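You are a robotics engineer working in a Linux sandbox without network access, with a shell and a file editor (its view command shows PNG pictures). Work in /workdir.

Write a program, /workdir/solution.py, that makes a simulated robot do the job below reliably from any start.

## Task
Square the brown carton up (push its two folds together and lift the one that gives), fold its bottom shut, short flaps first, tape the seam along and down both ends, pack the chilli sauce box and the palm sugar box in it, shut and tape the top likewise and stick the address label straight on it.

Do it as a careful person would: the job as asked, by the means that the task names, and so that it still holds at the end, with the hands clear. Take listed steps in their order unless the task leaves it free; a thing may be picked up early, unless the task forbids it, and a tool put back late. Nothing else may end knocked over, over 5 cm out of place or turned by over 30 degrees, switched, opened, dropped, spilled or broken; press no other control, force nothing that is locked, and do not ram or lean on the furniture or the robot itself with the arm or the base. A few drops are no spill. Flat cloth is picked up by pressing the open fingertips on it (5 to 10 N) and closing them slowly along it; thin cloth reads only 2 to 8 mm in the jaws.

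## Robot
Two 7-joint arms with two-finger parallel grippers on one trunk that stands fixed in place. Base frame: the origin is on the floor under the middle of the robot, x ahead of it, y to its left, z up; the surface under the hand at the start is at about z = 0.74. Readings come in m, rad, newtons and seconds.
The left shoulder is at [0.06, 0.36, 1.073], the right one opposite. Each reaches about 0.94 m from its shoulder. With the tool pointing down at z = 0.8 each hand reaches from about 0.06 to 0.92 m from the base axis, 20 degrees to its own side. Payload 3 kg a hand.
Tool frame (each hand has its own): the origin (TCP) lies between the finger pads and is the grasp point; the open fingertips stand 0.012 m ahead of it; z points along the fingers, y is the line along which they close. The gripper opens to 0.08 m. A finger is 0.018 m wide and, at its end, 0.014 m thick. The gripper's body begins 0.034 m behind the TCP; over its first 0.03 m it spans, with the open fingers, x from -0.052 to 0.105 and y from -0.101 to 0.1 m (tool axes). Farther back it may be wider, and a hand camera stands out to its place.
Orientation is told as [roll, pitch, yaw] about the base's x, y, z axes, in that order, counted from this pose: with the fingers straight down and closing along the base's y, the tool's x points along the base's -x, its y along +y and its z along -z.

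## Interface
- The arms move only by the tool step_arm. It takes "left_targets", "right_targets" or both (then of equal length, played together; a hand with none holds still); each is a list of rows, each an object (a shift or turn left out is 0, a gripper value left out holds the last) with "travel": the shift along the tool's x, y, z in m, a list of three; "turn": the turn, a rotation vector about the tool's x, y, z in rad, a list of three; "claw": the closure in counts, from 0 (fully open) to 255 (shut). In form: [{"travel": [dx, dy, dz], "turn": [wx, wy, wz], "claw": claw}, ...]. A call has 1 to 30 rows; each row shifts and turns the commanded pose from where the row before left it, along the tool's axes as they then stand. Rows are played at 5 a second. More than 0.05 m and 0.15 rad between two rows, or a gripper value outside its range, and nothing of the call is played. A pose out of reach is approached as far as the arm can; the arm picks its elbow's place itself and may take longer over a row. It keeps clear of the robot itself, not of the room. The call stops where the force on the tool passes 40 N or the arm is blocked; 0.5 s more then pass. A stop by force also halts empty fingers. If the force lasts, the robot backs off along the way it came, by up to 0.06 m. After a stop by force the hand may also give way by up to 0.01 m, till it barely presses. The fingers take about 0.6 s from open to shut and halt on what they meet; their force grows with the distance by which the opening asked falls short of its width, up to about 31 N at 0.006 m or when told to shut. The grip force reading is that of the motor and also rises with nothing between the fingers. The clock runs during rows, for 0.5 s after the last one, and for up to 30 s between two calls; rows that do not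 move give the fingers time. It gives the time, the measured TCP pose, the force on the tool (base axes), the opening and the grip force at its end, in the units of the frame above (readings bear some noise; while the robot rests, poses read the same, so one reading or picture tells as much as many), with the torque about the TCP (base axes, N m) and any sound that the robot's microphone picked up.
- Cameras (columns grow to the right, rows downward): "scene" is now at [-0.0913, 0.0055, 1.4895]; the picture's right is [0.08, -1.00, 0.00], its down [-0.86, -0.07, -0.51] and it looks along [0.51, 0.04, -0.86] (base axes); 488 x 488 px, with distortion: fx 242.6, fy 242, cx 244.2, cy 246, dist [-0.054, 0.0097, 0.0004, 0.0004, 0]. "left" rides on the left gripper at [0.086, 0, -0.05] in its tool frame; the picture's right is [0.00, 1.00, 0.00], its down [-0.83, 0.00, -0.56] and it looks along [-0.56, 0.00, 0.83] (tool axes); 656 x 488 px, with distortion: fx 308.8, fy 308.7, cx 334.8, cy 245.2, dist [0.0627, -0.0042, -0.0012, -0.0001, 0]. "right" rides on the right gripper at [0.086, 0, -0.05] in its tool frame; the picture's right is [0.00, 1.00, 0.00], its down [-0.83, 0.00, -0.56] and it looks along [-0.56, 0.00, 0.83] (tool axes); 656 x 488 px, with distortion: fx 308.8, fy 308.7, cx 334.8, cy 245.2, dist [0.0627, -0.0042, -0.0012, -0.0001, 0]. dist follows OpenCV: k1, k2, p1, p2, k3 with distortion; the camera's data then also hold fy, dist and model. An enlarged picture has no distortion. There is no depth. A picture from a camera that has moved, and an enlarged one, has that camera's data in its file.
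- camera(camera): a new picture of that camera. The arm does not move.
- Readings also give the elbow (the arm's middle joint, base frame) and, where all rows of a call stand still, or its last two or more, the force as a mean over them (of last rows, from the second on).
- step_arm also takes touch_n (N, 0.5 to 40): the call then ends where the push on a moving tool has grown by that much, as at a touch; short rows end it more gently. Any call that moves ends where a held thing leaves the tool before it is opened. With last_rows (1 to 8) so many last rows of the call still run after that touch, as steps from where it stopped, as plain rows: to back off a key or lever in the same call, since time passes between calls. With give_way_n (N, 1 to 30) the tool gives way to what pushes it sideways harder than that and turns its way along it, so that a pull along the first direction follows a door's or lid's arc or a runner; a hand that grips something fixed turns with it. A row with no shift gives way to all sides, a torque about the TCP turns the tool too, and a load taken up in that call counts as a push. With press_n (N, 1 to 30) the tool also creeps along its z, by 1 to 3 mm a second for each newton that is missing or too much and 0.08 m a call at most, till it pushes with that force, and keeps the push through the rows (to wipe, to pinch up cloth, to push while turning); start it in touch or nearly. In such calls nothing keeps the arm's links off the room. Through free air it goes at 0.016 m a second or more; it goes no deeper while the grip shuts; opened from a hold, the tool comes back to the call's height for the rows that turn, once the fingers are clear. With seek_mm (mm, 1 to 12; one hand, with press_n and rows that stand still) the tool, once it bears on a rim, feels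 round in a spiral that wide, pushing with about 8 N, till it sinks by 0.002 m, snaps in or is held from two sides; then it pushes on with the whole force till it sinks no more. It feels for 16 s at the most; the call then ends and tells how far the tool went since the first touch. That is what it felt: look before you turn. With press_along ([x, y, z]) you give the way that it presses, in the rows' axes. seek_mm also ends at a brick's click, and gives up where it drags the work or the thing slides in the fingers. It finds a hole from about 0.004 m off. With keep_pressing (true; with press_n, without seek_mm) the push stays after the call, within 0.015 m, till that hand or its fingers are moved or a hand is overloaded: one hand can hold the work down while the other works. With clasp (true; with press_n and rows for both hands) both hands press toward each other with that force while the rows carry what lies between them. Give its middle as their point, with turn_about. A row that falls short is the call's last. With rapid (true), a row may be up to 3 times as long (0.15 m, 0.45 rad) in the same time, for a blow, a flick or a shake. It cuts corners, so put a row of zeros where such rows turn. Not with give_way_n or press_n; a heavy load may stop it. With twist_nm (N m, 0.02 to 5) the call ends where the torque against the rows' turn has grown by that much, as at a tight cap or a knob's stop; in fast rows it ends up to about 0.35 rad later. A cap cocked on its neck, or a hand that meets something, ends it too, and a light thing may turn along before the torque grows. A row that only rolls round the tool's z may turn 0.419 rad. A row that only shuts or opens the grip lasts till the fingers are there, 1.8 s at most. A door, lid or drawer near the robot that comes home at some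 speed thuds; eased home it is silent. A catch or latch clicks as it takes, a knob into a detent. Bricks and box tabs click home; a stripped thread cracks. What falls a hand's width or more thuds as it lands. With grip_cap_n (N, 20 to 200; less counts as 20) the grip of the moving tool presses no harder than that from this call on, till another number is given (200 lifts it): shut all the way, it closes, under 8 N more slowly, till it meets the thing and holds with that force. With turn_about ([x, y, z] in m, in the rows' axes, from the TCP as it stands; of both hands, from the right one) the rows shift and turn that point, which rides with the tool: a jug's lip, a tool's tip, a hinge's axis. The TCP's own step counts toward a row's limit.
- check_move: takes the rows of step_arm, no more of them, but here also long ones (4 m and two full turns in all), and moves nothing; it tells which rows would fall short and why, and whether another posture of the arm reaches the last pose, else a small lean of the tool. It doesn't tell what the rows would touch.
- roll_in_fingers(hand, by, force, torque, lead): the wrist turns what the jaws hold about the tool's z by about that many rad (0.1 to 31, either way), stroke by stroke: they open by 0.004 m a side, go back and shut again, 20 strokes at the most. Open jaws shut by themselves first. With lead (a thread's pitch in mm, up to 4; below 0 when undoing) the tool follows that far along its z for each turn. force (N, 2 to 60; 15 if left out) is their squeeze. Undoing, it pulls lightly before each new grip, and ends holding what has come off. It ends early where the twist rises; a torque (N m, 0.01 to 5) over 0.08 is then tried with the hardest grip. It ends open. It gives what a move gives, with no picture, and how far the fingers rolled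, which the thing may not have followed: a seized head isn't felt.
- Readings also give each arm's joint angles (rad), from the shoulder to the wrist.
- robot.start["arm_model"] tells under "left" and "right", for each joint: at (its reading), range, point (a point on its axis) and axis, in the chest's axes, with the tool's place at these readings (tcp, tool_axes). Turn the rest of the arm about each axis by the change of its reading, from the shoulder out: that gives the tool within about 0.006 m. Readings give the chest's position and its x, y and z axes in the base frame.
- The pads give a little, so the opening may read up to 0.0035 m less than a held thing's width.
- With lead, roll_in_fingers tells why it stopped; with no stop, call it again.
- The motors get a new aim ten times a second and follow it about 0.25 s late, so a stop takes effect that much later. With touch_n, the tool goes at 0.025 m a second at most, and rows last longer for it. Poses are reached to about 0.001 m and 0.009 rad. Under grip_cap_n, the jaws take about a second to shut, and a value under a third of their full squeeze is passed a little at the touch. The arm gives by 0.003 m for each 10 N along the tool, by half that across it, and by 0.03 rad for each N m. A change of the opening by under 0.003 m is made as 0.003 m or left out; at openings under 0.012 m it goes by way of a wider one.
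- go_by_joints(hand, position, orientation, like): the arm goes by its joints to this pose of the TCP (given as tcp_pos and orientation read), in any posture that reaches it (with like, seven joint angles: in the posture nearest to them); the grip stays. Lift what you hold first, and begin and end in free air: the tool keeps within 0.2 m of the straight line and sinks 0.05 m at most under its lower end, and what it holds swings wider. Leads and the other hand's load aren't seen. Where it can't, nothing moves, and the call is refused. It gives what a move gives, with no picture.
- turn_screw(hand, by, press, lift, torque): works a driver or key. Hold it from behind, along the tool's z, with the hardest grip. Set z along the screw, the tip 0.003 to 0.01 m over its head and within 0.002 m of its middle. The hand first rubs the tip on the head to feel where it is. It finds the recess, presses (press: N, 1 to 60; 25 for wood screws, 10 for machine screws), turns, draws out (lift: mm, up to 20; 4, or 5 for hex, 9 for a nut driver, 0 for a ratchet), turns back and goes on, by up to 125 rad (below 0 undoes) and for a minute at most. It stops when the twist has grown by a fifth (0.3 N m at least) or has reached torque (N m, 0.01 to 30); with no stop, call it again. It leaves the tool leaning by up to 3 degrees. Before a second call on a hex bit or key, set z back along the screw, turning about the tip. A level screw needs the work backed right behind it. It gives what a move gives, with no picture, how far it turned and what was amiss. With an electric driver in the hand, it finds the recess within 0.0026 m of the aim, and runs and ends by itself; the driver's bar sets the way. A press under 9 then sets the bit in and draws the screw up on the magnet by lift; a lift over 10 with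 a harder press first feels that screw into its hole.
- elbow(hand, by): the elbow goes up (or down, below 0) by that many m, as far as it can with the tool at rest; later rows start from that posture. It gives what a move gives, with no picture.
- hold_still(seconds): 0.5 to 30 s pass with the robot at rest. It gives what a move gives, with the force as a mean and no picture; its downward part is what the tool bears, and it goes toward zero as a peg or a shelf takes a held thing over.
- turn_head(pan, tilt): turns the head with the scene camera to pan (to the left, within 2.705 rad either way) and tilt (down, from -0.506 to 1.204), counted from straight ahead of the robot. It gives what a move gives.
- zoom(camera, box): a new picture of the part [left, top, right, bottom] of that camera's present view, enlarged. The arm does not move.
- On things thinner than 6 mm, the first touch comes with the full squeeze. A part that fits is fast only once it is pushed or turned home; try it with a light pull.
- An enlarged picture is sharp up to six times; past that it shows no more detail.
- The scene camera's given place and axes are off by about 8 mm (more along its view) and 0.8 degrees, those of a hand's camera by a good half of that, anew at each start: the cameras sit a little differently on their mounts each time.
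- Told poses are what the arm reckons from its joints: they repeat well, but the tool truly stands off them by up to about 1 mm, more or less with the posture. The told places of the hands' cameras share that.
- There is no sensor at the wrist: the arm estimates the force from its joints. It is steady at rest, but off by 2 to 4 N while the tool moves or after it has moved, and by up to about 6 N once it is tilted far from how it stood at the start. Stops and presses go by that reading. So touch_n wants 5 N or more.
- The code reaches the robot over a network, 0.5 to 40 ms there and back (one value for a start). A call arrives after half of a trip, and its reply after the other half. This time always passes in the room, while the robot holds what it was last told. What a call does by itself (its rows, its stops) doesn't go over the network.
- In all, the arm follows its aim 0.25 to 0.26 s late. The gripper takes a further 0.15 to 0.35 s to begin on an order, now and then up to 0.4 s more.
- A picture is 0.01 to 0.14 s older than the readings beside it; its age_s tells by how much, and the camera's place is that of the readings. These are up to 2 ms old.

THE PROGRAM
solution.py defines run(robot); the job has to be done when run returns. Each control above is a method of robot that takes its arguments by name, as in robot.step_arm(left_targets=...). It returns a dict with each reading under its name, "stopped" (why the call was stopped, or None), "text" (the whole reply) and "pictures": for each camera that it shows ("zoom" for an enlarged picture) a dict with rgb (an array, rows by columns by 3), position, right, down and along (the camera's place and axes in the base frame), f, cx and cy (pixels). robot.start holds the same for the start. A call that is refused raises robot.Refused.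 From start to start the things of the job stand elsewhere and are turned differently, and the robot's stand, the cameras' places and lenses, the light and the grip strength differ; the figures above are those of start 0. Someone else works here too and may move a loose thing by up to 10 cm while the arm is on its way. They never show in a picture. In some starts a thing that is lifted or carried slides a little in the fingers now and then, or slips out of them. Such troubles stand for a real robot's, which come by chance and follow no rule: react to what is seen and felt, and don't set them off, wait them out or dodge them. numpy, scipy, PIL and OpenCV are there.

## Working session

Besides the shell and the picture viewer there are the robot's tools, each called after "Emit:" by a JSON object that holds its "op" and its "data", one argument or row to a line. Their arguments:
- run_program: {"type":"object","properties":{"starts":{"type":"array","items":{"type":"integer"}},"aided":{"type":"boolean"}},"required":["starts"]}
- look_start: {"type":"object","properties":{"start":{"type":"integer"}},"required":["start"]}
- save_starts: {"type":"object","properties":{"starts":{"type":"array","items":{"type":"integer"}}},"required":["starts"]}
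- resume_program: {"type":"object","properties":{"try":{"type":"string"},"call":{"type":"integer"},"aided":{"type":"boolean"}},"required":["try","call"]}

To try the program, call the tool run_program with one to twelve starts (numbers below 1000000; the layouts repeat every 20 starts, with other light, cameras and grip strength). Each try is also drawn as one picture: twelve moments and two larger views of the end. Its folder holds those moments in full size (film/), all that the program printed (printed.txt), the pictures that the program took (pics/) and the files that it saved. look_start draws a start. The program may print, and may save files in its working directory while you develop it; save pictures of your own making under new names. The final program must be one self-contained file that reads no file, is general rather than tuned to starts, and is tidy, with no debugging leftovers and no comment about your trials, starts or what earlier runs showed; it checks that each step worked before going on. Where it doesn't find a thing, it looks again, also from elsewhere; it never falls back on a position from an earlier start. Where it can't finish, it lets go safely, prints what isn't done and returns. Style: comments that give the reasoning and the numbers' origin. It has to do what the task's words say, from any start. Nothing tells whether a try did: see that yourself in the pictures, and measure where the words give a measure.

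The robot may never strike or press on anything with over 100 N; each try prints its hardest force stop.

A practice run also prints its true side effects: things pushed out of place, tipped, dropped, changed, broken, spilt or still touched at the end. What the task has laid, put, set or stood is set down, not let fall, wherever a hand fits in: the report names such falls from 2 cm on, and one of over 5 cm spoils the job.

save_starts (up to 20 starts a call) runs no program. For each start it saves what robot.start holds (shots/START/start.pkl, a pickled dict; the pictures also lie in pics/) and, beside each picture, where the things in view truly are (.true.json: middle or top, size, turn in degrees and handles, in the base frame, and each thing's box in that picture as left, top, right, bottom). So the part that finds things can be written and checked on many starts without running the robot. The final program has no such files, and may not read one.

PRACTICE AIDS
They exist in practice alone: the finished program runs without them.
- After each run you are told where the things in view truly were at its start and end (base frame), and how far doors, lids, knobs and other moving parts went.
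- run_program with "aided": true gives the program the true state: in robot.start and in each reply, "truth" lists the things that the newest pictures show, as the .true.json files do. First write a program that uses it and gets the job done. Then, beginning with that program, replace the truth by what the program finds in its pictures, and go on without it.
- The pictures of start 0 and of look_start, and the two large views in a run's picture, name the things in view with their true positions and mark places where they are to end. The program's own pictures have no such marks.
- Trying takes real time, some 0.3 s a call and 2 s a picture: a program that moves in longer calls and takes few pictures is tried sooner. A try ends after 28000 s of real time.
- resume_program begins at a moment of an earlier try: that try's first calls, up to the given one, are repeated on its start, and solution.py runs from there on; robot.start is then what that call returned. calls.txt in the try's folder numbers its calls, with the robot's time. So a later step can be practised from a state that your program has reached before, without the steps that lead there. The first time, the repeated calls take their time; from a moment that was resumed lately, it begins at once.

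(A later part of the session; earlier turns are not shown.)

View /tmp/m.png

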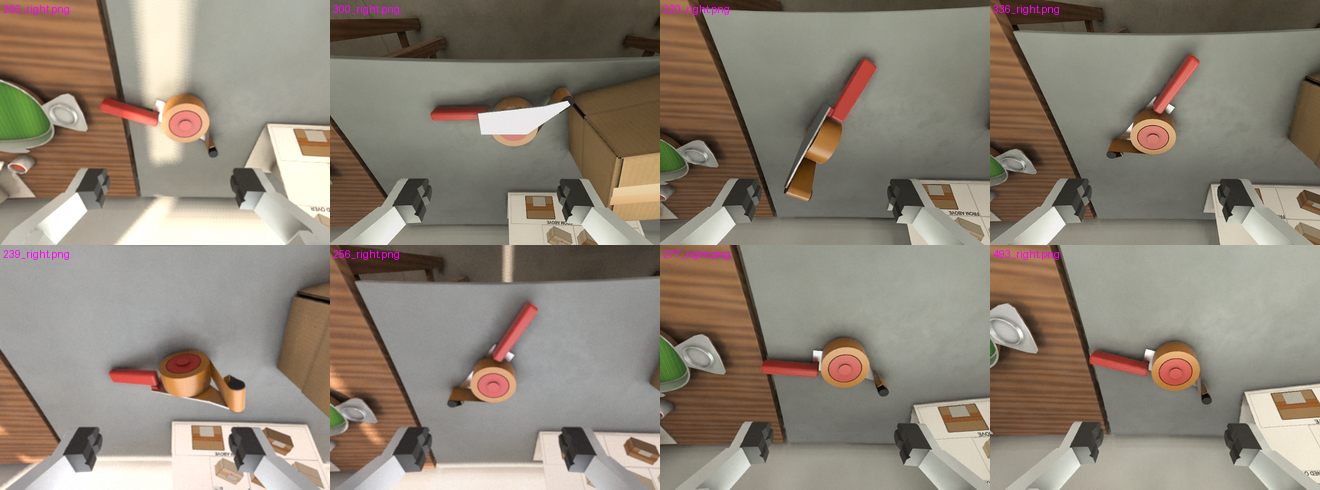

